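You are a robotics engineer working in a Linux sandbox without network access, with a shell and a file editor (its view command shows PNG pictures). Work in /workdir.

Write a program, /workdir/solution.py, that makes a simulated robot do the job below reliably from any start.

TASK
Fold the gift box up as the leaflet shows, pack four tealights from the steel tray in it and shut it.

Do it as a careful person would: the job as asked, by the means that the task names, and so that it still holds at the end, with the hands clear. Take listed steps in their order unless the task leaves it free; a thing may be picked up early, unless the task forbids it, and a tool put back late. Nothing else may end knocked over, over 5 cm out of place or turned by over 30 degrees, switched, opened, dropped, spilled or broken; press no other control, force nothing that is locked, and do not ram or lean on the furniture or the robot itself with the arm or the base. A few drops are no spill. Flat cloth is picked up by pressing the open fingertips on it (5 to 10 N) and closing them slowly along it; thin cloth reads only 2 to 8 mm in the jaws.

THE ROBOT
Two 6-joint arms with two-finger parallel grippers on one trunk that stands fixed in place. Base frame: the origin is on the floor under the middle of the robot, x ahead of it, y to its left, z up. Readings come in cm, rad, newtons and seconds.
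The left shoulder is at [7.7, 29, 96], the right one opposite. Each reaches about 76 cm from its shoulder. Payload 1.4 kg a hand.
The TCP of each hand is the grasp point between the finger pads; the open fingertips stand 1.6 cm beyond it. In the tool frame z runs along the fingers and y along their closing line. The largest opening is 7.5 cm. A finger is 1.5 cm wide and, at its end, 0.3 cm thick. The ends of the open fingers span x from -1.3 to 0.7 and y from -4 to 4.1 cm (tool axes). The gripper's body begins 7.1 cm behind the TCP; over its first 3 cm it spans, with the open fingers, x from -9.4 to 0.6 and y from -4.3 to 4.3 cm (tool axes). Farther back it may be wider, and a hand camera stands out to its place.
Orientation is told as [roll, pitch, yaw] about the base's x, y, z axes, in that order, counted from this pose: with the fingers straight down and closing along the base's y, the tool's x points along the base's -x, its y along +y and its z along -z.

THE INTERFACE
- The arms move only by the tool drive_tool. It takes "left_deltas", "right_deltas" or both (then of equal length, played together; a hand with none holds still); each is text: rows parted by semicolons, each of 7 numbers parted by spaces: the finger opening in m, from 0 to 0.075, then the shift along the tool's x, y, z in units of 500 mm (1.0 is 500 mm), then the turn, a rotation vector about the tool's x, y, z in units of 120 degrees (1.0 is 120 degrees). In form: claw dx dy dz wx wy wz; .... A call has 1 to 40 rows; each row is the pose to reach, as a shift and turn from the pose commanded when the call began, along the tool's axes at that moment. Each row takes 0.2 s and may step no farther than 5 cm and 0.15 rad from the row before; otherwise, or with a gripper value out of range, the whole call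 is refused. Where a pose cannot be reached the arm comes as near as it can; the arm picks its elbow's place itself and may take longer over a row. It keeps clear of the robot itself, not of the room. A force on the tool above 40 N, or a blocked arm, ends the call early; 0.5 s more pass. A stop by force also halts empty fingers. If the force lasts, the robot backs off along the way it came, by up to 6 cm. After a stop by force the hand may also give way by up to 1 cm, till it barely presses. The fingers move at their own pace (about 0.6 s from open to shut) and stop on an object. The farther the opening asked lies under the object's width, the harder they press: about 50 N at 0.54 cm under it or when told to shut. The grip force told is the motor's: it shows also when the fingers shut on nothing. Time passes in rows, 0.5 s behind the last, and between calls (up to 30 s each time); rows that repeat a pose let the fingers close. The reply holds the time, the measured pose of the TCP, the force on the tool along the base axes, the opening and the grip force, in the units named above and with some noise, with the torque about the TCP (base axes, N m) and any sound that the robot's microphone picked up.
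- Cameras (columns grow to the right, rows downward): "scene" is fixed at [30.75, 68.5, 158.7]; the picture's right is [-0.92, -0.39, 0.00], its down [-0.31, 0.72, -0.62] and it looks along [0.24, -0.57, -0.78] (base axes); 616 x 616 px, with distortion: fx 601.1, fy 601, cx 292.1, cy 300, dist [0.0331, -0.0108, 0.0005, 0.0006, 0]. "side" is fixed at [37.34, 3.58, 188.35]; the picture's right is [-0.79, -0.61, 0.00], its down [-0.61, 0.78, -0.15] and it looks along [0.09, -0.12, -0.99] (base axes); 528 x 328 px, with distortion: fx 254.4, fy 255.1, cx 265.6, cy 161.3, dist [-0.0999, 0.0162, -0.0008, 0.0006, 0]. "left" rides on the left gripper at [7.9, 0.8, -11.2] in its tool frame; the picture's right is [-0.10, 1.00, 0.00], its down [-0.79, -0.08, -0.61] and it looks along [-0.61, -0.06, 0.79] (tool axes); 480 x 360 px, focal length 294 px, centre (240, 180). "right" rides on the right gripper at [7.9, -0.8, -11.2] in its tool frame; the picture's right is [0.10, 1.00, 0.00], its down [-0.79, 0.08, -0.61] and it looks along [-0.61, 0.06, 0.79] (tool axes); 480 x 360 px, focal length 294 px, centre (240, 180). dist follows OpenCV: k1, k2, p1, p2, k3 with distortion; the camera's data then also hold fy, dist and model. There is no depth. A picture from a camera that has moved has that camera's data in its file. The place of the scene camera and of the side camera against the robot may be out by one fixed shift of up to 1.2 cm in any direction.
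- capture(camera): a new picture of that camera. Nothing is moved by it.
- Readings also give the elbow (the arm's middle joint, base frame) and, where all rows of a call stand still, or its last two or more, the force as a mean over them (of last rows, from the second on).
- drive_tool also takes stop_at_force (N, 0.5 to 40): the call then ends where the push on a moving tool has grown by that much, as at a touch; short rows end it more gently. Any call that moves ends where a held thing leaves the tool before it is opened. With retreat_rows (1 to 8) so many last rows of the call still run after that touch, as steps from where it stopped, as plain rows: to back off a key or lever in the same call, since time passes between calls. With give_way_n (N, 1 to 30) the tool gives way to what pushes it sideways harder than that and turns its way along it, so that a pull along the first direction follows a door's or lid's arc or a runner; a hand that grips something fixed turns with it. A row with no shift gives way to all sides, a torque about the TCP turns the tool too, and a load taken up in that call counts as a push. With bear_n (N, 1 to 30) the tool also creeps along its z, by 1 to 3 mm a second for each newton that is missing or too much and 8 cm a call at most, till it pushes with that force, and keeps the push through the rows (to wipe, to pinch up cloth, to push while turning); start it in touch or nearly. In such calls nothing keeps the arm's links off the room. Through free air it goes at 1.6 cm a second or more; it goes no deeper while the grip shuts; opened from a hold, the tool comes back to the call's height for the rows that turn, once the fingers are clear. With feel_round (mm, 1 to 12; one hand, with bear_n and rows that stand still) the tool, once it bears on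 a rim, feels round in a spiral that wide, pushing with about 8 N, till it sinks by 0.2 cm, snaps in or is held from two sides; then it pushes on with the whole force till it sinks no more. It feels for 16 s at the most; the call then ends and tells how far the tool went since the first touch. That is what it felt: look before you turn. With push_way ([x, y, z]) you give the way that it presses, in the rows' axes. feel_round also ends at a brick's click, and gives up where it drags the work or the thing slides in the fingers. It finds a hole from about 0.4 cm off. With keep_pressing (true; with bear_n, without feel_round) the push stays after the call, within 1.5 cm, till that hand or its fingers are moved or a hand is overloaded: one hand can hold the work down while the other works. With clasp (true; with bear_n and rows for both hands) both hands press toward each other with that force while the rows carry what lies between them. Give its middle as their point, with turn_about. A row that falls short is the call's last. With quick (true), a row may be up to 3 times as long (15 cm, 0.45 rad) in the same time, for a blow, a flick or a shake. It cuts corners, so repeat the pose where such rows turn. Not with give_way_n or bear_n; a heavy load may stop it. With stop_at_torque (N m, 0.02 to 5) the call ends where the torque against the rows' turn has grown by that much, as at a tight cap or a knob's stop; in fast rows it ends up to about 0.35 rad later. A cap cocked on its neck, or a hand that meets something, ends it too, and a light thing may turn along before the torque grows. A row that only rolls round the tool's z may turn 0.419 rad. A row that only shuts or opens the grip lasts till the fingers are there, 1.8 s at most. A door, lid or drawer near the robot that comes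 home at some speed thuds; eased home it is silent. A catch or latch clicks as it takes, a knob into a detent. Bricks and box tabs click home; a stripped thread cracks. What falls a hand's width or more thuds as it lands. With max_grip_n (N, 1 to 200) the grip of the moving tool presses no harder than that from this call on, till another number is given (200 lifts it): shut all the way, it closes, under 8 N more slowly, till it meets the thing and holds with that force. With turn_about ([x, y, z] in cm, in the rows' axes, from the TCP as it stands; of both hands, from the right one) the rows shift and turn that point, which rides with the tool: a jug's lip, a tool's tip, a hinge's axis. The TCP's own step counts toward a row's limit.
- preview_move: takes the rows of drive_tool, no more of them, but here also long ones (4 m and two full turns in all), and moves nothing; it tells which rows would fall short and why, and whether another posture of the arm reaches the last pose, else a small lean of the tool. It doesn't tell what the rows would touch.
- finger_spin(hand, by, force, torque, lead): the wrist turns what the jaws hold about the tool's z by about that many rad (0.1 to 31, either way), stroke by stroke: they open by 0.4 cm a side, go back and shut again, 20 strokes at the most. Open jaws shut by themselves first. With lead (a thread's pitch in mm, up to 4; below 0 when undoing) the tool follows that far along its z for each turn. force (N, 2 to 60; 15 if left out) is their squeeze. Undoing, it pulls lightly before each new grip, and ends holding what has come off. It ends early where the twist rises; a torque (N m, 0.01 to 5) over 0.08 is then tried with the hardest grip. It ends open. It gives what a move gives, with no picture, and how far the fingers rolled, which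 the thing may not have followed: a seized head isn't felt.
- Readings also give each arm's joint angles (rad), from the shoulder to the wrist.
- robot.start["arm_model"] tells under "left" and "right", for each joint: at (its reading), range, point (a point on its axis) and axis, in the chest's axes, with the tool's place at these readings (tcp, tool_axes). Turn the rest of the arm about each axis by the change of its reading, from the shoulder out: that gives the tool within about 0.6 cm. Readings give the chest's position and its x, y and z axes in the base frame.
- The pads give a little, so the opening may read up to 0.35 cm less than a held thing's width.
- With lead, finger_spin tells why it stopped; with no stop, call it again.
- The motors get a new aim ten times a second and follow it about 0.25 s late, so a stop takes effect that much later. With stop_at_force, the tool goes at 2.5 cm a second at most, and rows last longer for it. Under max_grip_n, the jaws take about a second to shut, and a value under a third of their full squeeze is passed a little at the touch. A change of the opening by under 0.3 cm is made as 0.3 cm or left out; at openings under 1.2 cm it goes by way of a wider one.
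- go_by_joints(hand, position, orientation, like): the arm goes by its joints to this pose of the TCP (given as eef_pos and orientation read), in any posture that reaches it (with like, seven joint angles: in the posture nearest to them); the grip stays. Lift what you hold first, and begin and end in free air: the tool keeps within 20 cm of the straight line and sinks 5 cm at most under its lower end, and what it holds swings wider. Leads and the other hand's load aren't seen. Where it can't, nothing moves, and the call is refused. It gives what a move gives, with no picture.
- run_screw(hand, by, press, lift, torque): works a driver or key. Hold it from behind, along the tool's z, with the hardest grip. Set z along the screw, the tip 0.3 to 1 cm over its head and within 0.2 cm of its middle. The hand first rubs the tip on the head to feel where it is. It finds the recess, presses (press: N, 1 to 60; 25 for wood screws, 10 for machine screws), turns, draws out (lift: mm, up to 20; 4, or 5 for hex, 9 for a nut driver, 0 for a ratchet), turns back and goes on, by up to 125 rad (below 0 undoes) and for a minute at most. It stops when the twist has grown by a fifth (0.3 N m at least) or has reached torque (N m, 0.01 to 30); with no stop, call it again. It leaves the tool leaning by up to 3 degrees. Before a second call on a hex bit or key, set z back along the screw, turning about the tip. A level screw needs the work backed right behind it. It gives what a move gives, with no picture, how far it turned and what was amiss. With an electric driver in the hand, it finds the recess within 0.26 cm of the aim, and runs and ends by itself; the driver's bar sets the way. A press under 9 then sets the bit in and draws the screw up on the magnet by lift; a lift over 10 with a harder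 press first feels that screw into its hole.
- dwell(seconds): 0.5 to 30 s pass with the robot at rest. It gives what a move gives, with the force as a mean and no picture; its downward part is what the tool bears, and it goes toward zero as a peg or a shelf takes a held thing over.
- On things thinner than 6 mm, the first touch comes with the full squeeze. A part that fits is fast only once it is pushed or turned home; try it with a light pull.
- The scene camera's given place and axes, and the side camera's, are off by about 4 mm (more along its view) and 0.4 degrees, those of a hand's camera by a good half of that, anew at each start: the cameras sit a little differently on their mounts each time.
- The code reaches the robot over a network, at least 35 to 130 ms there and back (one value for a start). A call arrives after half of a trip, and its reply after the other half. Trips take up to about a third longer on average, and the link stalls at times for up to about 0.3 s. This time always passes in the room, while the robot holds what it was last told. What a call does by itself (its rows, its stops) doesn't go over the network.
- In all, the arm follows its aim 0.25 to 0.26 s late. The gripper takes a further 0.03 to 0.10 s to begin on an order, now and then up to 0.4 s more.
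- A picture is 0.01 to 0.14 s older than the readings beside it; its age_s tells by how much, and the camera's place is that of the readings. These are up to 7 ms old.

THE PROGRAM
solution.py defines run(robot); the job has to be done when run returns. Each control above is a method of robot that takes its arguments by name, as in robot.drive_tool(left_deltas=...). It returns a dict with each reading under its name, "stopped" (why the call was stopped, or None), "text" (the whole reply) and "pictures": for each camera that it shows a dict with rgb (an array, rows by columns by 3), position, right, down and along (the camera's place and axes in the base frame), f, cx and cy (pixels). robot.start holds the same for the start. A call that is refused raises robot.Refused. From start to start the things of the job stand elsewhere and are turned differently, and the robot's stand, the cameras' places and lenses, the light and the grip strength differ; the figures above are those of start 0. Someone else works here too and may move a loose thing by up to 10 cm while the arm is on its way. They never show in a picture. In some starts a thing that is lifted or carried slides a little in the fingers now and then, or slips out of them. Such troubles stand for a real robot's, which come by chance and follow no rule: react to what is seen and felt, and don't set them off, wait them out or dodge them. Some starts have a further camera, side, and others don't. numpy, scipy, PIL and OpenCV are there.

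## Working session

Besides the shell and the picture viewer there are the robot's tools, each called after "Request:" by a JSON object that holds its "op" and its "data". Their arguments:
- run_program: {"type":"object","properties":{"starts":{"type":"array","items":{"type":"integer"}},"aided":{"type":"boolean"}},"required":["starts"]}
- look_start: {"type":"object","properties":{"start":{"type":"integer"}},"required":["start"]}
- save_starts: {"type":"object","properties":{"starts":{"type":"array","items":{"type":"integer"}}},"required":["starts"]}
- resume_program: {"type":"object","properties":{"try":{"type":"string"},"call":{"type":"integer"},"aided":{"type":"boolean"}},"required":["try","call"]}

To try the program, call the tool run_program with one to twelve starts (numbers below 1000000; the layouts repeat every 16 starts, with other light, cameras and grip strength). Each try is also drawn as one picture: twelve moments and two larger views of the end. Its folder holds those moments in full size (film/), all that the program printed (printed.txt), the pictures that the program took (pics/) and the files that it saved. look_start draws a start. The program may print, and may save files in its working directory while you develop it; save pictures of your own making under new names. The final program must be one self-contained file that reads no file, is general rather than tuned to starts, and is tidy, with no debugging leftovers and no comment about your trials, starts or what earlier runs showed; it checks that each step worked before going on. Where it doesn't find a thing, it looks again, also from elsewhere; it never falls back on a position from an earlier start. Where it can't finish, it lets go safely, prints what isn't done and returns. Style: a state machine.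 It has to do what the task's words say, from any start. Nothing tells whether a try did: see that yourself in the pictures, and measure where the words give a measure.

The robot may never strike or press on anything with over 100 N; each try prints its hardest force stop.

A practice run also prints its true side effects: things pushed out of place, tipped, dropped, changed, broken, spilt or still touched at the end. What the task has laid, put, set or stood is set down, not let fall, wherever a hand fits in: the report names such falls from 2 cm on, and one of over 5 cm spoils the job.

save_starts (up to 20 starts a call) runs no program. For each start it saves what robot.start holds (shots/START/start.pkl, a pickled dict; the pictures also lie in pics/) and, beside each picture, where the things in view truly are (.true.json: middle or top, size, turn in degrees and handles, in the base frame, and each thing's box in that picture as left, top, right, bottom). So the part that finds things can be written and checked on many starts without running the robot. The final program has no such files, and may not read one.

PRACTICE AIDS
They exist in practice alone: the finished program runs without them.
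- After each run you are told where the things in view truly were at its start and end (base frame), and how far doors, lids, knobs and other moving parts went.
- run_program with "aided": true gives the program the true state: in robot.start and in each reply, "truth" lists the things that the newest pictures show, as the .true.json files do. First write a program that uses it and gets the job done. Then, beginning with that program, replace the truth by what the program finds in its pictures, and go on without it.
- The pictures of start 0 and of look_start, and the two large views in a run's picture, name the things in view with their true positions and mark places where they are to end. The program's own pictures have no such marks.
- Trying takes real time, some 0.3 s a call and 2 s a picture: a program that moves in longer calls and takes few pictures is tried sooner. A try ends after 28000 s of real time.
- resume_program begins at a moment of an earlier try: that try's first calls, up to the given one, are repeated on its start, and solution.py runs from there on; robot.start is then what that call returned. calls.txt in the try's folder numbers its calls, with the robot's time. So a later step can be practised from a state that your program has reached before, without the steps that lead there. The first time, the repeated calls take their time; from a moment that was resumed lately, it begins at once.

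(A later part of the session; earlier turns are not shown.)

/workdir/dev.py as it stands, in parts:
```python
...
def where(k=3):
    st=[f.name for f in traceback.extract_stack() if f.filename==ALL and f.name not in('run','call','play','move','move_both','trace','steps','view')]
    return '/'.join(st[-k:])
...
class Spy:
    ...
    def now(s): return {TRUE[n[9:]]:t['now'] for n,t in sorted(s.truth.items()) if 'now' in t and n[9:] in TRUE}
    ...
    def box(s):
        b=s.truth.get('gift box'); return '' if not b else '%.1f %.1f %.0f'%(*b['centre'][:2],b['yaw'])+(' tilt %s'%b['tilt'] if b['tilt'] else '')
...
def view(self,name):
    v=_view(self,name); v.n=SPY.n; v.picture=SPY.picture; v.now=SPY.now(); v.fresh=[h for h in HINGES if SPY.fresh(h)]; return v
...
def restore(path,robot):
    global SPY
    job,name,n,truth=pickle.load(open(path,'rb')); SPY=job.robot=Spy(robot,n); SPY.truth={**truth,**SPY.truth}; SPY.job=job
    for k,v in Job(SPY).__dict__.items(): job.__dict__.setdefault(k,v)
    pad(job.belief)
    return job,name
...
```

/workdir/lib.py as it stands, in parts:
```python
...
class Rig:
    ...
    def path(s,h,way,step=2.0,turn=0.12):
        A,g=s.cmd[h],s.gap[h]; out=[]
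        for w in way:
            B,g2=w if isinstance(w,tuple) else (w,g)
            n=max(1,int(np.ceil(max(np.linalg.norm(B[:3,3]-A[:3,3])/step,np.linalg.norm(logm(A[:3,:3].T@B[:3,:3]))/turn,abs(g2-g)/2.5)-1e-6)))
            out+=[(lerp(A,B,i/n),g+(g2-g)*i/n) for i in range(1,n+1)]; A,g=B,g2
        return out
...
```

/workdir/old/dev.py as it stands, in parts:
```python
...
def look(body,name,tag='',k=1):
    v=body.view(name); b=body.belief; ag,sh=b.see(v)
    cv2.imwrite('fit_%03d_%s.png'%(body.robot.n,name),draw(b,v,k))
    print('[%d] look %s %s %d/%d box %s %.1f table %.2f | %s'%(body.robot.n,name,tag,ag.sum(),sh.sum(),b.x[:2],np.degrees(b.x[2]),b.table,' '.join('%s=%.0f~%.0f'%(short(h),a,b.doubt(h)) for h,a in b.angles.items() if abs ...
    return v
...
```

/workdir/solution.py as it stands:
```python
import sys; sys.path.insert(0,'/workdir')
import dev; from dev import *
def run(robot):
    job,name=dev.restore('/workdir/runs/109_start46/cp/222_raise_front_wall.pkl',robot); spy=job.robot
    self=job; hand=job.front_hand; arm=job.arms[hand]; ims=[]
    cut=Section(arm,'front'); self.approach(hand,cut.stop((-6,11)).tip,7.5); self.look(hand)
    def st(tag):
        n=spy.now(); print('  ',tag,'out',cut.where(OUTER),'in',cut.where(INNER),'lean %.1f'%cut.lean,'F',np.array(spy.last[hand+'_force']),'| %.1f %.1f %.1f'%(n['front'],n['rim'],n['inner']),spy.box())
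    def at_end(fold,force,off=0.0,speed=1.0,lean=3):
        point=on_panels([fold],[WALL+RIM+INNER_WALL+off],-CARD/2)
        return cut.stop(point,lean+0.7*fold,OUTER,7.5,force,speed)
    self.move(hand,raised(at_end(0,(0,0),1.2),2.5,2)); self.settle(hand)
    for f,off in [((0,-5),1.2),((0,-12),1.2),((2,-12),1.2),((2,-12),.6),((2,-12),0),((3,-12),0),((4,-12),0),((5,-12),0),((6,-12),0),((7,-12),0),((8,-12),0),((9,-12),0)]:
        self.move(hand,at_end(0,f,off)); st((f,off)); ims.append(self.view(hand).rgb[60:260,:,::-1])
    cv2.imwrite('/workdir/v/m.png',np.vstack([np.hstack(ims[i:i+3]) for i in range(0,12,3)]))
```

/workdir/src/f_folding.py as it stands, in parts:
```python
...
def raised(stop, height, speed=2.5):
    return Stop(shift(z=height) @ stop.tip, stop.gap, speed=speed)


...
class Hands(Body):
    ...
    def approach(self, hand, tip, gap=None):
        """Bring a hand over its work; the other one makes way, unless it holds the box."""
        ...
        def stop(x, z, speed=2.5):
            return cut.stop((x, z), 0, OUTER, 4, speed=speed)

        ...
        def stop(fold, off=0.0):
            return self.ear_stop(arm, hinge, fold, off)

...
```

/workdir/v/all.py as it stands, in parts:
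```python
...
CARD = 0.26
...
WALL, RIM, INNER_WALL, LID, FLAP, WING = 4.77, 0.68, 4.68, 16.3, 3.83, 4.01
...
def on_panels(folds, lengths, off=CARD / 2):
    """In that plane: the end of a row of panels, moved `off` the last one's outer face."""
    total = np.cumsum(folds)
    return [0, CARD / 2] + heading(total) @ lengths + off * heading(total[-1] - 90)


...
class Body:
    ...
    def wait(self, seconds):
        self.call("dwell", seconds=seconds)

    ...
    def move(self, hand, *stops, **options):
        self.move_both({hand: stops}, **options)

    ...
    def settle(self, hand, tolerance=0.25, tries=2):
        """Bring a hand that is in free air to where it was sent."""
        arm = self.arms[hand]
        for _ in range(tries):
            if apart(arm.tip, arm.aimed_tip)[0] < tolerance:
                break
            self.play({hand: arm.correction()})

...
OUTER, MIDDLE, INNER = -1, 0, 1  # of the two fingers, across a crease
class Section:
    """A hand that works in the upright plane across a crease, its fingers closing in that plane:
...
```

```bash
cd /workdir && cat src/h_job.py
```

```text
# ---------------------------------------------------------------- the state machine

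SIDES, WINGS = ("side+", "side-"), ("wing+", "wing-")
PLACES = [np.array([x, y, WAX]) for y in (-2.7, 3.5) for x in (-3.1, 3.1)]  # in the box's frame
TEALIGHT = 5.2  # across, with a little room
TRAY_ASIDE = -39.5  # the y at which the tray is clear of the blank
NEAREST, FARTHEST = 38.8, 49  # of the box's x: room between the hand and the chest, and the arms' reach
INSET = 15.3  # of the box from the table's edge, for a finger to stand before a flat panel
UPRIGHT = 86  # on a side wall that leans out farther, the ear stands too high for the rim
VISITS, TROUBLES = 24, 8  # in one state, before the job is given up


def free_place(lights):
    """In the box's frame: the place for one more tealight, and how far it is from the nearest of these."""
    def room(place):
        return min([np.linalg.norm(light - place) for light in lights] + [TEALIGHT + 0.6])

    def worth(place, nudge):
        return room(place + (*nudge, 0)) - 0.2 * np.linalg.norm(nudge)

    place, nudge = max(product(PLACES, product((0, -0.6, 0.6), repeat=2)), key=lambda pair: worth(*pair))
    return place + (*nudge, 0), room(place + (*nudge, 0))


def left_rim(tray):
    return tray[1, 3] + TRAY_HALF * np.abs(tray[1, :2]).sum()


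class Job(Hands):
    """Each state is a method that does what the belief shows to be lacking, and returns the next."""

    def __init__(self, robot):
        super().__init__(robot)
        self.goal = self.front_hand = self.lid_hand = None
        self.place = self.front_stop = None
        self.presses, self.lifted = 0, False
        self.pushes = cycle((7, 7, 9.5, 7, 11, 7))

    # -- helpers

    def survey(self, turn):
        """Look over the table with all cameras until two of them agree on the box.
        What the last deed has done to the creases is left for a closer look."""
        belief = self.belief
        guesses, belief.guesses = belief.guesses, [{}]
        for x, y in ((42, 22), (46, 36), (36, 16)):
            for hand, sign in zip(HANDS, (1, -1)):
                self.rise(hand)
                self.parked.discard(hand)
                self.swing(hand, self.arms[hand].viewpoint(np.array([x, sign * y, belief.table]), 45))
            views = [self.view(name) for name in (*self.fixed_cameras, *HANDS)]
            belief.expect_box(belief.search(views, 36, turn), 1.5, 3)
            if sum(belief.see(view) for view in views) >= 2:
                belief.guesses = guesses
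                return views
        belief.guesses = guesses
        raise Lost("the box is not to be seen")

    def recover(self, trouble):
        for hand in HANDS:
            if not self.holds_tealight(hand):
                with suppress(Stopped):
                    self.let_go(hand)
        if clearance(*[self.belief.arm_spheres(hand, arm.joints) for hand, arm in self.arms.items()]) < 5:
            self.move_both({hand: [Stop(shift(y=4 * side_of(hand), z=1) @ arm.aimed_tip)]
                            for hand, arm in self.arms.items()})
        self.belief.expect_shift(0.6, 2)
        if isinstance(trouble, Lost):
            self.survey(32)
        self.keep_place(3)

    def raise_side(self, hinges, enough=UPRIGHT):
        cut = min((Section(arm, hinge, along) for arm in self.arms.values() for hinge in hinges
                   for along in (-4, 0, 4)), key=lambda cut: cut.awkwardness + 0.05 * abs(cut.along))
        self.fold_up(cut, WALL, enough)

    def work_at(self, place):
        self.work_place = place
        self.keep_place(2.2)

    def goal_beyond(self, x):
        return shift(max(0, min(x, FARTHEST) - self.goal[0, 3])) @ self.goal

    def far_and_near(self, hinges):
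        return sorted(hinges, key=lambda hinge: -side_of(hinge) * self.goal[0, 0])

    def hold_for_front(self):
        if self.lid_hand not in self.holding:
            arm = self.arms[self.front_hand]
            cut = Section(arm, "front")
            busy = [self.ear_stop(arm, "front ear" + tag, fold) for tag in "+-" for fold in (0, 90, 150)]
            busy += [cut.stop((0, 1.5)), self.sweep_stop(cut, *self.SWEEP_WAY[-1])]
            busy += [self.wall_section(arm, hinge).stop((2.5, 3.2)) for hinge in SIDES]
            self.hold_floor(self.lid_hand, [stop.tip for stop in busy])
        self.bear_down(self.lid_hand)

    def right_walls(self):
        for hinge in SIDES:
            if self.belief.angles[hinge] < UPRIGHT + 1:
                self.right_wall(self.front_hand, hinge)

    def tray_is_aside(self):
        """Whether the tray is seen to be clear of the blank; if it is not, it is slid aside."""
        self.locate_tray("right")
        if left_rim(self.tray) < TRAY_ASIDE + TRAY_HALF + 1.5:
            return True
        x, _, z = self.tray[:3, 3]
        square = rz(90 * round(azimuth(self.tray[:, 0]) / 90))
        self.slide_tray("right", pose(square, (np.clip(x, 39, 45), TRAY_ASIDE, z)))
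        return False

    def lights_in_box(self):
        """The tealights that show when the right hand looks into the box, in the box's frame."""
        self.approach("right", self.arms["right"].viewpoint(self.belief.box[:3, 3], 35), 7)
        view = self.look("right")
        return [apply(inverse(self.belief.box), point) for point in self.tealights(view)]

    def spare_tealight(self):
        """One that stands outside the box: in the tray, or wherever it has got to."""
        box, tray = self.belief.box, self.tray[:3, 3]
        for point in (tray, tray + (0, 12, 0), (tray + box[:3, 3]) / 2, box[:3, 3] - (0, 10, 0),
                      tray - (10, 0, 0), tray + (8, 0, 0)):
            self.approach("right", self.arms["right"].viewpoint(point, 36), 7)
            lights = [light for light in self.tealights(self.view("right"))
                      if np.abs(apply(inverse(box), light)[:2]).max() > HALF_LENGTH]
            if lights:
                return min(lights, key=self.arms["right"].radius)
        raise Failed("no more tealights are to be seen")

    def lid_is_shut(self):
        back, lid = self.back_angles()
        return back > 80 and back + lid > 173

    # -- states

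    def find_things(self):
        belief = self.belief
        self.park("right")
        views = self.survey(180)
        lights = [light for view in views for light in view.find_tealights(belief.camera(view)[0], belief.table + WAX)]
        self.tray = shift(*np.median(lights, 0)) if lights else shift(belief.box[0, 3], -22, belief.table)
        # The box is worked on between the arms, its lid to one side, no farther out than the blank lay.
        lid_right = belief.box[1, 1] < 0
        self.front_hand, self.lid_hand = HANDS if lid_right else HANDS[::-1]
        ahead = np.concatenate([apply(belief.box, panel.corners)[:, 0] for panel in PANELS.values()])
        belief.edge = ahead.min()
        x = np.clip(min(ahead.min() + 9, ahead.max() - 10.5), 37.7, 41.5)
        self.goal = pose(rz(180 * lid_right), (x, 6 if lid_right else -4.5, belief.table))
        return self.move_tray_aside

    def move_tray_aside(self):
        return self.raise_first_side if self.tray_is_aside() else self.move_tray_aside

    def raise_first_side(self):
        """Far enough to serve as a handle."""
        self.raise_side([hinge for hinge in SIDES if self.belief.angles[hinge] > 8] or SIDES, 55)
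        return self.raise_far_side

    def raise_far_side(self):
        hinge = self.far_and_near(SIDES)[0]
        if self.belief.angles[hinge] < UPRIGHT:
            self.work_at(shift(y=22 - self.goal[1, 3]) @ self.goal)
            self.raise_side([hinge])
        return self.raise_near_side

    def raise_near_side(self):
        hinge = self.far_and_near(SIDES)[1]
        if self.belief.angles[hinge] < 54:
            self.work_at(self.goal_beyond(max(NEAREST, self.belief.edge + INSET)))
            self.raise_side([hinge], 55)
        self.work_at(self.goal_beyond(NEAREST))
        if self.belief.angles[hinge] < UPRIGHT:
            self.raise_side([hinge])
        return self.fold_front_ears

    def fold_front_ears(self):
        self.keep_place(2.2)
        self.hold_for_front()
        for tag in "+-":
            if self.belief.angles["front ear" + tag] < 70:
                self.fold_ear(self.front_hand, "front ear" + tag, 70)
        self.right_walls()
        if min(self.belief.angles["front ear" + tag] for tag in "+-") < 66:
            return self.fold_front_ears
        return self.raise_front_wall

    def raise_front_wall(self):
        front, roll = self.front_angles()
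        if front > 35 and roll > 20:
            return self.roll_front_wall
        self.hold_for_front()
        if on_inner_wall(front, roll, INNER_WALL)[1] < 0.7:
            self.lift_front(self.front_hand, next(self.pushes))
        else:
            self.sweep_front(self.front_hand)
        return self.raise_front_wall

    def roll_front_wall(self):
        front, roll = self.front_angles()
        rolled = front > 82 and roll > 165
        if rolled and (self.clicks >= 2 or self.presses >= 2):
            return self.fold_back_ears
        self.hold_for_front()
        if rolled:
            self.press_front_home(self.front_hand)
            self.presses += 1
        else:
            self.right_walls()
            self.tuck_front(self.front_hand)
        return self.roll_front_wall

    def fold_back_ears(self):
        self.holding.clear()
        self.work_at(self.goal)
        self.hold_front(self.front_hand)
        for tag in "+-":
            if self.belief.angles["back ear" + tag] < 76:
                self.fold_ear(self.lid_hand, "back ear" + tag, 76)
        self.let_go(self.front_hand)
        return self.raise_wings

    def raise_wings(self):
        for hinge, place in zip(self.far_and_near(WINGS), (self.goal, self.goal_beyond(self.belief.edge + INSET))):
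            if self.belief.angles[hinge] < 86:
                self.work_at(place)
                self.fold_up(Section(self.arms[self.lid_hand], hinge, 22.5), WING, 86)
        return self.raise_flap

    def raise_flap(self):
        if not self.tray_is_aside():
            return self.raise_flap
        end = apply(self.goal, PANELS["flap"].corners)[:, 1].min()
        self.work_at(shift(y=max(0, left_rim(self.tray) + 4.2 - end)) @ self.goal)  # room for a finger
        # Only the spring of this crease keeps the lid shut, so it is not laid over.
        self.fold_up(Section(self.arms[self.lid_hand], "flap", aside=2.5), FLAP, 44, 110, 0.5)
        return self.pack

    def pack(self):
        if not self.holds_tealight("right"):
            lights = [light for light in self.lights_in_box() if np.abs(light[:2]).max() < HALF_LENGTH]
            if len(lights) >= 4:
                return self.raise_lid
            self.place, room = free_place(lights)
            if room > TEALIGHT:
                light = self.spare_tealight()
            else:  # one has slipped and stands in the way
                lights.sort(key=lambda light: np.abs(light[:2]).min())
                light, self.place = apply(self.belief.box, lights[0]), free_place(lights[1:])[0]
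            self.take_tealight("right", light)
        self.set_tealight("right", self.place)
        return self.pack

    def raise_lid(self):
        back, lid = self.back_angles()
        if back > 33:
            return self.shut_lid
        if self.lifted and on_lid(back, lid, LID)[1] > 1.5:
            self.lifted = False
            self.front_stop = self.stop_front(self.front_hand)
            self.sweep_lid(self.lid_hand)
        else:
            self.hold_front(self.front_hand, 4)
            self.lift_by_wing(self.lid_hand)
            self.let_go(self.front_hand)
            self.lifted = True
        return self.raise_lid

    def shut_lid(self):
        if self.lid_is_shut():
            return self.make_room
        if self.front_hand not in self.holding:
            self.front_stop = self.stop_front(self.front_hand)
            self.approach(self.lid_hand, self.lid_section(self.lid_hand).stop((-21, 22), 15).tip, 7.5)
            self.look(self.lid_hand)
            return self.raise_lid
        self.close_lid(self.lid_hand, self.front_stop)
        return self.shut_lid

    def make_room(self):
        self.work_place = None
        if self.tray_home is None:
            return self.check
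        lack = left_rim(self.tray_home) + 2 + HALF_LENGTH - self.belief.box[1, 3]
        if lack < 0:
            return self.return_tray
        self.push_box("right", lack + 2)
        return self.make_room

    def return_tray(self):
        self.locate_tray("right")
        distance, angle = apart(self.tray, self.tray_home)
        if distance < 2.5 and np.degrees(angle) < 12:
            return self.check
        self.slide_tray("right", self.tray_home)
        return self.return_tray

    def check(self):
        self.expect_back((90, 92), (80, 75), (65, 55), (50, 50))
        self.approach("right", self.arms["right"].viewpoint(self.belief.box[:3, 3], 42), 7.5)
        self.look("right")
        return self.finish if self.lid_is_shut() else self.shut_lid

    def finish(self):
        """Stand down what is still held and take the hands clear."""
        for hand in HANDS:
            with suppress(Failed, self.robot.Refused):
                if self.holds_tealight(hand):
                    self.carry_tealight(hand, self.taken_from)
                    self.stand_tealight(hand, self.taken_from)
                self.let_go(hand)
        for hand in HANDS:
            with suppress(Failed, self.robot.Refused):
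                self.park(hand)


def run(robot):
    job = Job(robot)
    state, trouble, visits, troubles = job.find_things, None, Counter(), Counter()
    while state is not None:
        visits[state] += 1
        if visits[state] > VISITS or troubles[state] > TROUBLES:
            name = state.__name__.replace("_", " ")
            print(f"Not done: {name} and what follows ({trouble or 'it does not hold'}).")
            state, trouble = job.finish, None
        try:
            if trouble is not None:
                job.recover(trouble)
            state, trouble = state(), None
        except (Failed, robot.Refused) as error:
            trouble = error
            troubles[state] += 1
```

```bash
cd /workdir && cat > exp_lift.py <<'EOF'
import sys; sys.path.insert(0,'/workdir')
import dev; from dev import *
CP={46:'/workdir/runs/109_start46/cp/222_raise_front_wall.pkl'}
def run(robot):
    job,name=dev.restore(CP[46],robot); spy=job.robot
    self=job; hand=job.front_hand; arm=job.arms[hand]; ims=[]
    cut=Section(arm,'front'); self.approach(hand,cut.stop((-6,11)).tip,7.5); self.look(hand)
    def st(tag):
        n=spy.now(); print('  ',tag,'out',cut.where(OUTER),'lean %.1f'%cut.lean,'F',np.array(spy.last[hand+'_force']),'| %.1f %.1f %.1f'%(n['front'],n['rim'],n['inner']),spy.box())
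        ims.append(self.view(hand).rgb[60:260,:,::-1])
    level=0; push=7
    def at_end(fold,force,off=0.0,speed=1.0,lean=3):
        point=on_panels([fold],[WALL+RIM+INNER_WALL+off],-CARD/2)
        return cut.stop(point+(0,level),lean+0.7*fold,OUTER,7.5,force,speed)
    self.move(hand,raised(at_end(0,(0,0),1.2),2.5,2)); self.settle(hand)
    self.move(hand,at_end(0,(0,-5),1.2),*[at_end(0,(0,-13),1.2)]*2); st('down')
    level=cut.where(OUTER)[1]-at_end_z(); print('level',level)
    self.move(hand,at_end(0,(1,-10),speed=0.6),*[at_end(0,(push,-10))]*2); st('edge')
    self.move(hand,*[at_end(0,(push,-2))]*3); st('light')
    self.move(hand,at_end(8,(push,-1.5))); st('8')
    self.move(hand,at_end(16,(push,-1.5))); st('16')
    self.move(hand,*[at_end(26,(push,-1))]*2); st('26')
    self.move(hand,at_end(36,(5.5,0))); st('36')
    self.wait(2)
    self.move(hand, at_end(22, (3, 0)), at_end(22, (0, 0), 2), raised(at_end(22, (0, 0), 2), 6)); st('out')
    ims+= [ims[-1]*0]*(9-len(ims))
    cv2.imwrite('/workdir/v/m.png',np.vstack([np.hstack(ims[i:i+3]) for i in range(0,9,3)]))
def at_end_z(): return on_panels([0],[1],-CARD/2)[1]
EOF
cp exp_lift.py solution.py; grep -n "def on_panels" -A12 src/*.py; cat dev.py | head -120
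```

```text
src/b_box.py:111:def on_panels(folds, lengths, off=CARD / 2):
src/b_box.py-112-    """In that plane: the end of a row of panels, moved `off` the last one's outer face."""
src/b_box.py-113-    total = np.cumsum(folds)
src/b_box.py-114-    return [0, CARD / 2] + heading(total) @ lengths + off * heading(total[-1] - 90)
src/b_box.py-115-
src/b_box.py-116-
src/b_box.py-117-def on_inner_wall(front, roll, along, off=CARD / 2):
src/b_box.py-118-    rim = min(0.7 * roll, 85)
src/b_box.py-119-    return on_panels([front, rim, roll - rim], [WALL, RIM, along], off)
src/b_box.py-120-
src/b_box.py-121-
src/b_box.py-122-def on_lid(back, lid, along, off=CARD / 2):
src/b_box.py-123-    return on_panels([back, lid], [WALL, along], off)
"""Development wrapper (not part of the solution)."""
import glob, pickle, os, sys, time, traceback
SRC=''.join(open(f).read() for f in sorted(glob.glob('/workdir/src/*.py')))
START=int(os.getcwd().split('start')[-1]) if 'start' in os.getcwd() else -1
ALL=os.path.abspath('all.py') if START>=0 else '/workdir/v/all.py'
open(ALL,'w').write(SRC)
exec(compile(SRC,ALL,'exec'),globals())
np.set_printoptions(linewidth=220,suppress=True,precision=2)
TRUE={'front wall':'front','wall top':'rim','inner wall':'inner','back wall':'back','lid':'lid','lid flap':'flap','right side':'side+','left side':'side-','right front ear':'front ear+','left front ear':'front ear-','right back ear':'back ear+','left back ear':'back ear-','right lid wing':'wing+','left lid wing':'wing-'}
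def short(n): return n.replace('front ear','fe').replace('back ear','be').replace('side','s').replace('wing','w').replace('front','fr').replace('inner','in').replace('back','bk').replace('flap','fl')
def where(k=3):
    st=[f.name for f in traceback.extract_stack() if f.filename==ALL and f.name not in('run','call','play','move','move_both','trace','steps','view')]
    return '/'.join(st[-k:])
class Enough(BaseException): pass
class Spy:
    """Wraps the robot: counts calls, keeps the truth."""
    def __init__(s,robot,n=0):
        s.r=robot; s.start=robot.start; s.Refused=robot.Refused; s.n=n; s.truth={}; s.lights=[]; s.last=robot.start; s.job=None; s.before={}
        s.trace=open('trace.txt','w',buffering=1); s.note(robot.start); s.picture=None
    def note(s,r):
        if 't' in r: s.last=r
        for t in r.get('truth') or []: s.truth[t['name']]=dict(t,n=s.n)
        if r.get('truth'): s.lights=[t for t in r['truth'] if t['name']=='tealight']
        txt=[l for l in r.get('text','').split('\n') if l.strip() and not l.startswith(('t:','left_','right_','chest','truth')) and 'so far' not in l and 'picture' not in l and 'joints allow' not in l and l.strip()!='taken']
        if txt or r.get('stopped'): print('   [%d] %s !!'%(s.n,where(2)),[t[:170].replace('; the commanded pose is now the measured one','') for t in txt] or r.get('stopped'))
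    def __getattr__(s,k):
        def f(**a):
            s.n+=1; r=getattr(s.r,k)(**a); s.note(r)
            if k=='capture': s.picture=r['pictures'][a['camera']]
            elif s.job is not None:
                line='[%d] %.0f %s'%(s.n,s.last['t'],where(2))+('' if k=='drive_tool' else ' '+k[:5]); I=inverse(s.job.belief.box); g=lambda v:','.join('%.1f'%x for x in v)
                line=line.replace('press_down','pd').replace('fold_up/','')
                for h in HANDS:
                    if h+'_deltas' in a or a.get('hand')==h:
                        arm=s.job.arms[h]; arm.read(r); p=(I@arm.tip)[:3,3]; d=(I@arm.aimed_tip)[:3,3]
                        line+=' %s %s err %s g%.1f N%.0f F%.0f'%(h[0],g(p),g(p-d),arm.opening,arm.squeeze,np.linalg.norm(r[h+'_force']))
                now=s.now(); ch=' '.join('%s=%.0f'%(short(h),v) for h,v in now.items() if abs(v-s.before.get(h,0))>0.9); s.before.update({h:v for h,v in now.items() if abs(v-s.before.get(h,0))>0.9})
                b=s.box(); print(line,'|',ch,*(['|',b] if b!=s.before.get('box') else []),file=s.trace); s.before['box']=b
            return r
        return f
    def now(s): return {TRUE[n[9:]]:t['now'] for n,t in sorted(s.truth.items()) if 'now' in t and n[9:] in TRUE}
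    def fresh(s,h): return any(TRUE.get(n[9:])==h and t['n']==s.n for n,t in s.truth.items())
    def box(s):
        b=s.truth.get('gift box'); return '' if not b else '%.1f %.1f %.0f'%(*b['centre'][:2],b['yaw'])+(' tilt %s'%b['tilt'] if b['tilt'] else '')
def draw(belief,view,k=1):
    im=cv2.resize(view.rgb[:,:,::-1],None,fx=k,fy=k,interpolation=cv2.INTER_CUBIC).copy()
    e,idx,_,noise=belief.edge_rows(view)
    if len(idx):
        off,ok=view.find_edges(*e,4); ok&=np.abs(off)<0.6*noise+0.6
        for a,c,o in zip(e[0],e[2],ok): cv2.circle(im,tuple(((a+.5)*k*8).astype(int)-4),9,[(0,160,0),(255,0,0),(0,255,255),(255,255,0)][c] if o else (0,0,255),-1,cv2.LINE_AA,3)
    return im
def compare(b,now,box,said=None,fresh=lambda h:True):
    out=''
    if box: out='box %.1f %.1f %.0f z%.1f |'%(*(b.x[:2]-box['centre'][:2]),wrap(np.degrees(b.x[2])-box['yaw']),b.table-74)
    for h,a in b.angles.items():
        t=now.get(h); bad=t is not None and fresh(h) and abs(a-t)>(6 if h not in('rim','inner') else 15)
        if (bad or abs(a-(said or {}).get(h,0))>4):
            out+=' %s=%.0f~%.0f'%(short(h),a,b.doubt(h))+('' if t is None else '(%.0f%s)'%(t,'' if fresh(h) else '?'))+'*'*int(bad)
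            if said is not None: said[h]=a
    return out
_see,_fit,_view=Belief.see,Belief.fit,Body.view
SAID={}; SPY=None; FITS=[]
def fit(self,view):
    r=_fit(self,view); FITS.append((r[0].sum(),r[1].sum())); return r
def see(self,*views):
    if SPY is None: return _see(self,*views)
    os.makedirs('looks',exist_ok=True); FITS.clear(); spy=SPY; view=views[-1]; n=view.n
    pickle.dump(dict(name=view.name,picture=view.picture,joints=view.joints,gaps=view.gaps,more=[(v.name,v.picture,v.joints,v.gaps) for v in views[:-1]],belief={k:v for k,v in self.__dict__.items()},now=view.now,fresh=view.fresh,box=spy.truth.get('gift box'),where=where(4),lights=spy.lights),open('looks/%03d.pkl'%n,'wb'))
    t=time.process_time(); ok=_see(self,*views); best=max(FITS,key=lambda f:f[0]-.6*f[1])
    cv2.imwrite('looks/%03d.jpg'%n,np.hstack([draw(self,v) for v in views if v.rgb.shape==view.rgb.shape]))
    print('[%d] %s %s %d/%d x%d%s'%(n,where(2).replace('/look',''),view.name[0:2],*best,len(FITS),'' if ok else ' LOST'),compare(self,view.now,spy.truth.get('gift box'),SAID,lambda h:any(h in v.fresh for v in views)))
    return ok
def view(self,name):
    v=_view(self,name); v.n=SPY.n; v.picture=SPY.picture; v.now=SPY.now(); v.fresh=[h for h in HINGES if SPY.fresh(h)]; return v
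Belief.see,Belief.fit,Body.view=see,fit,view
_tray=find_tray
def find_tray(view,camera,near,table):
    m=_tray(view,camera,near,table); t=SPY.truth.get('steel tray') if SPY else None
    if SPY:
        os.makedirs('looks',exist_ok=True); pickle.dump(dict(name=view.name,picture=view.picture,camera=camera,near=near,table=table,tray=t),open('looks/tray%03d.pkl'%view.n,'wb'))
        print('[%d] tray'%SPY.n,None if m is None else '%.1f %.1f %.0f'%(*m[:2,3],azimuth(m[:,0])),'true',t and (t['centre'][:2],t['yaw']))
    return m
_lights=Hands.tealights
def tealights(self,view,height=None):
    L=_lights(self,view,height); T=[np.array(t['centre']) for t in SPY.lights]
    os.makedirs('looks',exist_ok=True); pickle.dump(dict(name=view.name,picture=view.picture,camera=self.belief.camera(view)[0],height=height,table=self.belief.table,lights=SPY.lights),open('looks/lights%03d.pkl'%view.n,'wb'))
    print('[%d] %s lights %d/%d'%(SPY.n,where(1),len(L),len(T)),*['%.1f,%.1f'%tuple(min((p-t for t in T),key=lambda d:np.linalg.norm(d[:2]))[:2]) for p in L if T]); return L
Hands.tealights=tealights
def pad(b):
    n=len(b.x)
    if n<72:
        b.x=np.r_[b.x,np.zeros(72-n)]; c=np.eye(72)*1e-4; c[:n,:n]=b.cov; b.cov=c
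def checkpoint(job,name):
    r=job.robot; job.robot=None; os.makedirs('cp',exist_ok=True)
    pickle.dump((job,name,r.n,r.truth),open('cp/%03d_%s.pkl'%(r.n,name),'wb')); job.robot=r
def restore(path,robot):
    global SPY
    job,name,n,truth=pickle.load(open(path,'rb')); SPY=job.robot=Spy(robot,n); SPY.truth={**truth,**SPY.truth}; SPY.job=job
    for k,v in Job(SPY).__dict__.items(): job.__dict__.setdefault(k,v)
    pad(job.belief)
    return job,name
def drive(job,state,until=None,troubles=3,limit=2500,repeats=4):
    """The solution's own loop, with a log."""
    spy=job.robot; trouble=None; visits=Counter(); t0=time.time()
    try:
        while state is not None and state.__name__!=until:
            name=state.__name__; visits[name]+=1
            if visits[name]>repeats+5*(name=='pack')+9*('raise_front_wall' in name) or spy.last['t']>limit: print('ENOUGH in',name); break
            try:
                if trouble is not None: job.recover(trouble)
                checkpoint(job,name); print('== %s (call %d, t %.0f, real %.0f)'%(name,spy.n,spy.last['t'],time.time()-t0))
                state,trouble=state(),None
            except (Failed,spy.Refused) as e:
                trouble=e; troubles-=1; print('TROUBLE',type(e).__name__,e,'in','/'.join(f.name for f in traceback.extract_tb(e.__traceback__)[1:4]))
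                if troubles<0: break
        if state is not None and trouble is None: checkpoint(job,state.__name__)
    except Exception: traceback.print_exc(file=sys.stdout)
    print('END',state and state.__name__,'call',spy.n,'t %.0f real %.0f'%(spy.last['t'],time.time()-t0),' '.join('%s=%.0f'%(short(h),v) for h,v in spy.now().items()),'|',spy.box())
def begin(robot):
    global SPY
```

Request:
{"op": "resume_program", "data": {"try": "runs/109_start46", "call": 222, "aided": true}}

```text
start 46: the program ran to its end; ended at 429 s after 25 calls; force stops 0; side effects: gift tray was pushed out of place; gift is still touched; picture: runs/112_start46/film.png
truly, at the start (base frame, cm): gift box middle [46.1, 42.2, 74.1], turned 170.0 degrees; tealight middle [47.8, -9.2, 75.4], turned 147.0 degrees; gift box inside top [46.1, 42.1, 74.3], turned 170.0 degrees; tealight middle [36.0, -12.3, 75.4], turned -153.0 degrees; tealight middle [42.8, -16.8, 75.4], turned -173.0 degrees; tealight middle [40.9, -4.8, 75.4], turned 167.0 degrees; gift box right back ear middle [33.9, 33.1, 74.1], turned to 0.0 degrees (shut 90.0, open 0.0); gift box back wall middle [44.3, 31.3, 74.1], turned to -0.0 degrees (shut 90.0, open 0.0); gift box right side middle [35.7, 44.0, 74.1], turned to 0.0 degrees (shut 90.0, open 0.0); gift box right lid wing middle [33.0, 22.2, 74.1], turned to 0.0 degrees (shut 90.0, open 0.0); gift box lid middle [42.5, 20.9, 74.1], turned to 0.0 degrees (shut 90.0, open 0.0); gift box left back ear middle [54.7, 29.6, 74.1], turned to 0.0 degrees (shut 90.0, open 0.0); gift box left side middle [56.6, 40.4, 74.1], turned to 0.0 degrees (shut 90.0, open 0.0); gift box right front ear middle [37.6, 55.1, 74.1], turned to -0.0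 degrees (shut 90.0, open 0.0); gift box left lid wing middle [51.9, 19.0, 74.1], turned to 0.0 degrees (shut 90.0, open 0.0); gift box front wall middle [48.0, 53.1, 74.1], turned to -0.0 degrees (shut 90.0, open 0.0)
truly, at the end (base frame, cm): gift box middle [40.9, 8.0, 74.1], turned 178.0 degrees; tealight middle [46.1, -35.1, 75.4], turned 179.0 degrees; gift box inside top [40.9, 7.8, 74.3], turned 178.0 degrees; tealight middle [37.8, -44.0, 75.4], turned -121.0 degrees; tealight middle [46.0, -44.1, 75.4], turned -141.0 degrees; tealight middle [37.9, -35.0, 75.4], turned -161.0 degrees; gift box back wall middle [40.5, -3.1, 74.2], turned to 0.0 degrees (shut 90.0, open 0.0); gift box right back ear middle [31.8, -2.7, 76.5], turned to -11.4 degrees (shut 90.0, open 0.0); gift box right side middle [32.7, 8.3, 76.6], turned to 88.3 degrees (shut 90.0, open 0.0); gift box left back ear middle [49.3, -3.2, 76.5], turned to -12.2 degrees (shut 90.0, open 0.0); gift box inner wall middle [41.4, 24.5, 74.2], turned to 0.2 degrees (shut 90.0, open 0.0); gift box wall top middle [41.3, 21.8, 74.2], turned to 0.0 degrees (shut 90.0, open 0.0); gift box left side middle [49.1, 7.8, 76.6], turned to 88.2 degrees (shut 90.0, open 0.0); gift box front wall middle [41.2, 19.1, 74.2], turned to 0.2 degrees (shut 90.0, open 0.0); gift box left front ear middle [46.5, 16.2, 76.6], turned to 88.3 degrees (shut 90.0, open 0.0); gift box right front ear middle [35.9, 16.5, 76.6], turned to 90.0 degrees (shut 90.0, open 0.0)
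truly, parts that move: gift box right back ear turns from 90 (shut) to 0 (open) degrees: 0 at the start, -11.4 to 0 on the way, -11.4 at the end; gift box back wall turns from 90 (shut) to 0 (open) degrees: -0 at the start, -0 to -0 on the way, 0 at the end; gift box right side turns from 90 (shut) to 0 (open) degrees: 0 at the start, 0 to 88.4 on the way, 88.3 at the end; gift box right lid wing turns from 90 (shut) to 0 (open) degrees: 0 at the start, 0 to 0.2 on the way, 0.2 at the end; gift box lid turns from 90 (shut) to 0 (open) degrees: 0 at the start, 0 to 0 on the way, -0 at the end; gift box left back ear turns from 90 (shut) to 0 (open) degrees: 0 at the start, -12.2 to 0 on the way, -12.2 at the end; gift box left side turns from 90 (shut) to 0 (open) degrees: 0 at the start, 0 to 88.3 on the way, 88.2 at the end; gift box right front ear turns from 90 (shut) to 0 (open) degrees: -0 at the start, -0 to 90 on the way, 90 at the end
```

```bash
cd /workdir && cat runs/112_start46/printed.txt | tail -20
```

```text
(no output)
```

View /workdir/v/m.png

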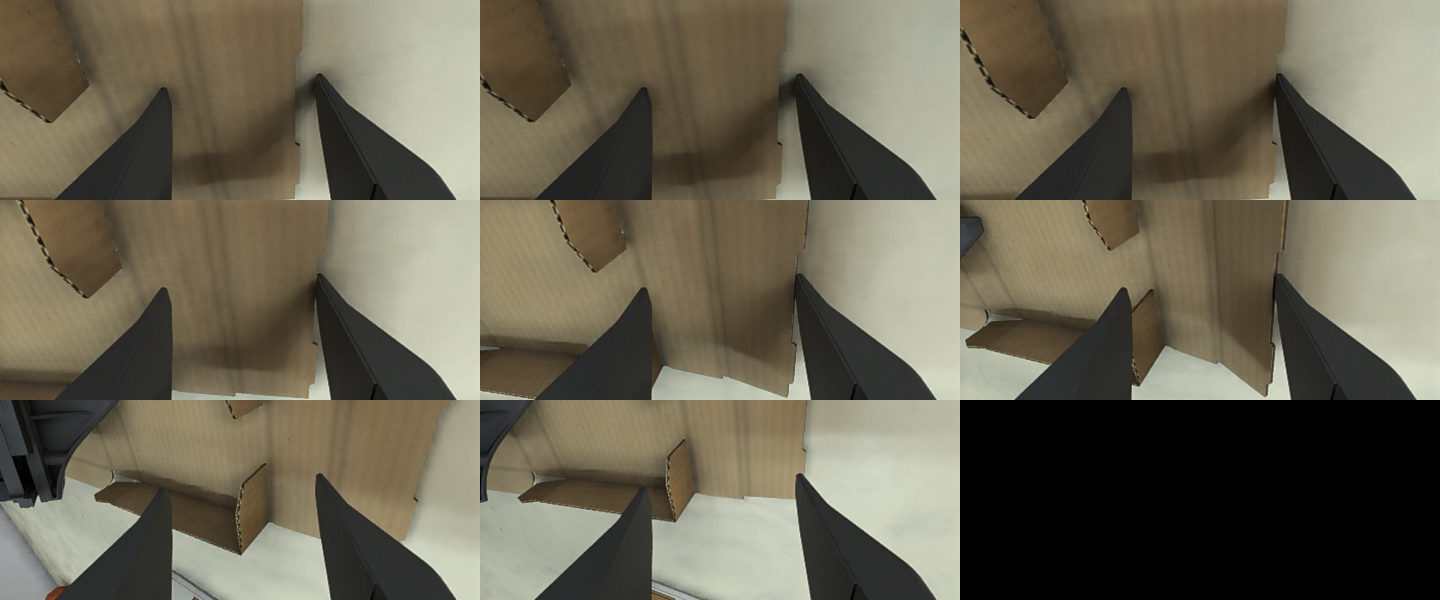

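```bash
cd /workdir && tail -15 runs/112_start46/log.txt; sed -n 120,140p dev.py
```

```text
[227] look le 98/88 x1 box 0.7 -0.7 1 z0.4 | s+=89~2(88) fe+=90~1(90) be+=-12~2(-11) s-=89~1(88) fe-=88~1(88) be-=-12~2(-12)
   down out [-11.35  -0.96] lean 3.0 F [-2.   0.5  5.2] | 0.1 -0.0 -0.0 40.9 8.0 178
level -1.2187848013516869
   edge out [-10.63  -1.11] lean 2.9 F [-2.6 10.  11.3] | -0.0 0.0 -0.0 40.9 8.0 178
   light out [-9.93 -0.87] lean 3.7 F [-0.8  5.5  4.3] | -0.0 0.0 -0.0 40.9 8.0 178
   8 out [-9.92  0.01] lean 8.4 F [ 2.8  4.9 -3.3] | 2.8 1.0 0.6 40.9 8.0 178
   16 out [-9.68  1.55] lean 13.6 F [-0.4  5.  -2.7] | 6.9 6.2 5.5 40.9 8.0 178
   26 out [-9.13  3.17] lean 20.5 F [-0.2  5.6 -0.5] | 11.0 11.8 10.8 40.9 8.0 178
   36 out [-6.09  5.43] lean 33.0 F [ 0.   0.1 -3.8] | 0.2 0.0 0.2 40.9 8.0 178
   out out [-11.17   9.39] lean 19.1 F [-0.8 -0.9 -2.7] | 0.2 0.0 0.2 40.9 8.0 178
    global SPY
    SPY=Spy(robot); job=SPY.job=Job(SPY); return job
if START>=0: sys.stdout=open('log.txt','w',buffering=1)
def at_look(run,n,robot):
    """Resume at call n-1 of a run, where call n was a look."""
    cps=[p for p in sorted(glob.glob('/workdir/runs/%s/cp/*.pkl'%run),key=lambda p:int(os.path.basename(p).split('_')[0])) if int(os.path.basename(p).split('_')[0])<n]
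    job,name=restore(cps[-1],robot); SPY.n=n-1
    look=pickle.load(open('/workdir/runs/%s/looks/%03d.pkl'%(run,n),'rb')); job.belief.__dict__.update(look['belief']); pad(job.belief)
    for h,arm in job.arms.items():
        arm.read(robot.start); arm.recount(); arm.chain=job.belief.chains[h] if hasattr(job.belief,'chains') else arm.chain
    job.parked.discard(look['name'])
    return job,name
```

```bash
cd /workdir && cat > exp_lift.py <<'EOF'
import sys; sys.path.insert(0,'/workdir')
import dev; from dev import *
CP={46:'/workdir/runs/109_start46/cp/222_raise_front_wall.pkl'}
def run(robot):
    job,name=dev.restore(CP[46],robot); spy=job.robot
    self=job; hand=job.front_hand; arm=job.arms[hand]; ims=[]
    cut=Section(arm,'front'); self.approach(hand,cut.stop((-6,11)).tip,7.5); self.look(hand)
    def st(tag,pic=False):
        if pic: ims.append(self.view(hand).rgb[60:260,:,::-1])
        n=spy.now(); print('  ',tag,'out',cut.where(OUTER),'lean %.1f'%cut.lean,'F',np.array(spy.last[hand+'_force']),'| %.1f %.1f %.1f'%(n['front'],n['rim'],n['inner']),spy.box())
    for lean0,way,push in [(3,((8,20),(14,40),(16,58)),7),(3,((8,8),(14,14),(14,35),(14,58)),7),(20,((8,30),(14,45),(16,58)),7),(35,((8,45),(14,58),(16,58)),7),(3,((6,25),(8,58),(14,58)),7),(20,((8,30),(14,45),(16,58)),5),(50,((8,55),(14,58),(16,58)),7),(3,((8,20),(14,40),(16,58)),9)]:
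        print('--',lean0,way,push)
        level=0
        def at_end(fold,force,off=0.0,speed=1.0,lean=lean0):
            point=on_panels([fold],[WALL+RIM+INNER_WALL+off],CARD/2)
            return cut.stop(point+(0,level),lean,OUTER,7.5,force,speed)
        self.move(hand,raised(at_end(0,(0,0),1.2),2.5,2)); self.settle(hand)
        self.move(hand,at_end(0,(0,-5),1.2),*[at_end(0,(0,-13),1.2)]*2)
        level=cut.where(OUTER)[1]
        self.move(hand,at_end(0,(1,-10),speed=0.6),*[at_end(0,(push,-10))]*2,*[at_end(0,(push,-2))]*3); st('light %.2f'%level)
        for fold,lean in way:
            self.move(hand,at_end(fold,(push,-1.5),lean=lean)); st((fold,lean))
        st('top',True)
        self.move(hand,*[cut.stop((-8,level+1.2),58,OUTER,7.5,speed=0.7)]*3); st('UNDER?',True)
        self.move(hand,cut.stop((-12.5,level+1.2),58,OUTER,7.5),cut.stop((-12.5,level+4),30,OUTER,7.5)); st('out')
    ims+= [ims[-1]*0]*(-len(ims)%4)
    cv2.imwrite('/workdir/v/m.png',np.vstack([np.hstack(ims[i:i+4]) for i in range(0,len(ims),4)]))
EOF
cp exp_lift.py solution.py
```

```text
(no output)
```

Request:
{"op": "resume_program", "data": {"try": "runs/109_start46", "call": 222, "aided": true}}

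```text
start 46: the program ran to its end; ended at 532 s after 101 calls; force stops 0; side effects: gift tray was pushed out of place; gift is still touched; picture: runs/113_start46/film.png
truly, at the start (base frame, cm): gift box middle [46.1, 42.2, 74.1], turned 170.0 degrees; tealight middle [47.8, -9.2, 75.4], turned 147.0 degrees; gift box inside top [46.1, 42.1, 74.3], turned 170.0 degrees; tealight middle [36.0, -12.3, 75.4], turned -153.0 degrees; tealight middle [42.8, -16.8, 75.4], turned -173.0 degrees; tealight middle [40.9, -4.8, 75.4], turned 167.0 degrees; gift box right back ear middle [33.9, 33.1, 74.1], turned to 0.0 degrees (shut 90.0, open 0.0); gift box back wall middle [44.3, 31.3, 74.1], turned to -0.0 degrees (shut 90.0, open 0.0); gift box right side middle [35.7, 44.0, 74.1], turned to 0.0 degrees (shut 90.0, open 0.0); gift box right lid wing middle [33.0, 22.2, 74.1], turned to 0.0 degrees (shut 90.0, open 0.0); gift box lid middle [42.5, 20.9, 74.1], turned to 0.0 degrees (shut 90.0, open 0.0); gift box left back ear middle [54.7, 29.6, 74.1], turned to 0.0 degrees (shut 90.0, open 0.0); gift box left side middle [56.6, 40.4, 74.1], turned to 0.0 degrees (shut 90.0, open 0.0); gift box right front ear middle [37.6, 55.1, 74.1], turned to -0.0 degrees (shut 90.0, open 0.0); gift box left lid wing middle [51.9, 19.0, 74.1], turned to 0.0 degrees (shut 90.0, open 0.0); gift box front wall middle [48.0, 53.1, 74.1], turned to -0.0 degrees (shut 90.0, open 0.0)
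truly, at the end (base frame, cm): gift box middle [41.0, 8.1, 74.1], turned 178.0 degrees; tealight middle [46.1, -35.1, 75.4], turned 179.0 degrees; gift box inside top [41.0, 8.0, 74.3], turned 178.0 degrees; tealight middle [37.8, -44.0, 75.4], turned -121.0 degrees; tealight middle [46.0, -44.1, 75.4], turned -141.0 degrees; tealight middle [37.9, -35.0, 75.4], turned -161.0 degrees; gift box back wall middle [40.6, -2.9, 74.1], turned to 0.0 degrees (shut 90.0, open 0.0); gift box inner wall middle [41.7, 24.6, 75.2], turned to 1.3 degrees (shut 90.0, open 0.0); gift box right back ear middle [31.9, -2.5, 76.5], turned to -11.4 degrees (shut 90.0, open 0.0); gift box wall top middle [41.6, 21.9, 74.7], turned to 1.3 degrees (shut 90.0, open 0.0); gift box front wall middle [41.5, 19.2, 74.4], turned to 6.5 degrees (shut 90.0, open 0.0); gift box right side middle [32.8, 8.4, 76.6], turned to 88.3 degrees (shut 90.0, open 0.0); gift box right front ear middle [36.1, 16.6, 76.6], turned to 90.0 degrees (shut 90.0, open 0.0); gift box left back ear middle [49.4, -3.1, 76.5], turned to -12.2 degrees (shut 90.0, open 0.0); gift box left front ear middle [46.7, 16.3, 76.6], turned to 88.3 degrees (shut 90.0, open 0.0); gift box left side middle [49.3, 7.8, 76.6], turned to 88.2 degrees (shut 90.0, open 0.0)
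truly, parts that move: gift box right back ear turns from 90 (shut) to 0 (open) degrees: 0 at the start, -11.4 to 0 on the way, -11.4 at the end; gift box back wall turns from 90 (shut) to 0 (open) degrees: -0 at the start, -0 to -0 on the way, 0 at the end; gift box right side turns from 90 (shut) to 0 (open) degrees: 0 at the start, 0 to 88.4 on the way, 88.3 at the end; gift box right lid wing turns from 90 (shut) to 0 (open) degrees: 0 at the start, 0 to 0.2 on the way, 0.2 at the end; gift box lid turns from 90 (shut) to 0 (open) degrees: 0 at the start, 0 to 0 on the way, -0 at the end; gift box left back ear turns from 90 (shut) to 0 (open) degrees: 0 at the start, -12.2 to 0 on the way, -12.2 at the end; gift box left side turns from 90 (shut) to 0 (open) degrees: 0 at the start, 0 to 88.3 on the way, 88.2 at the end; gift box right front ear turns from 90 (shut) to 0 (open) degrees: -0 at the start, -0 to 90 on the way, 90 at the end
```

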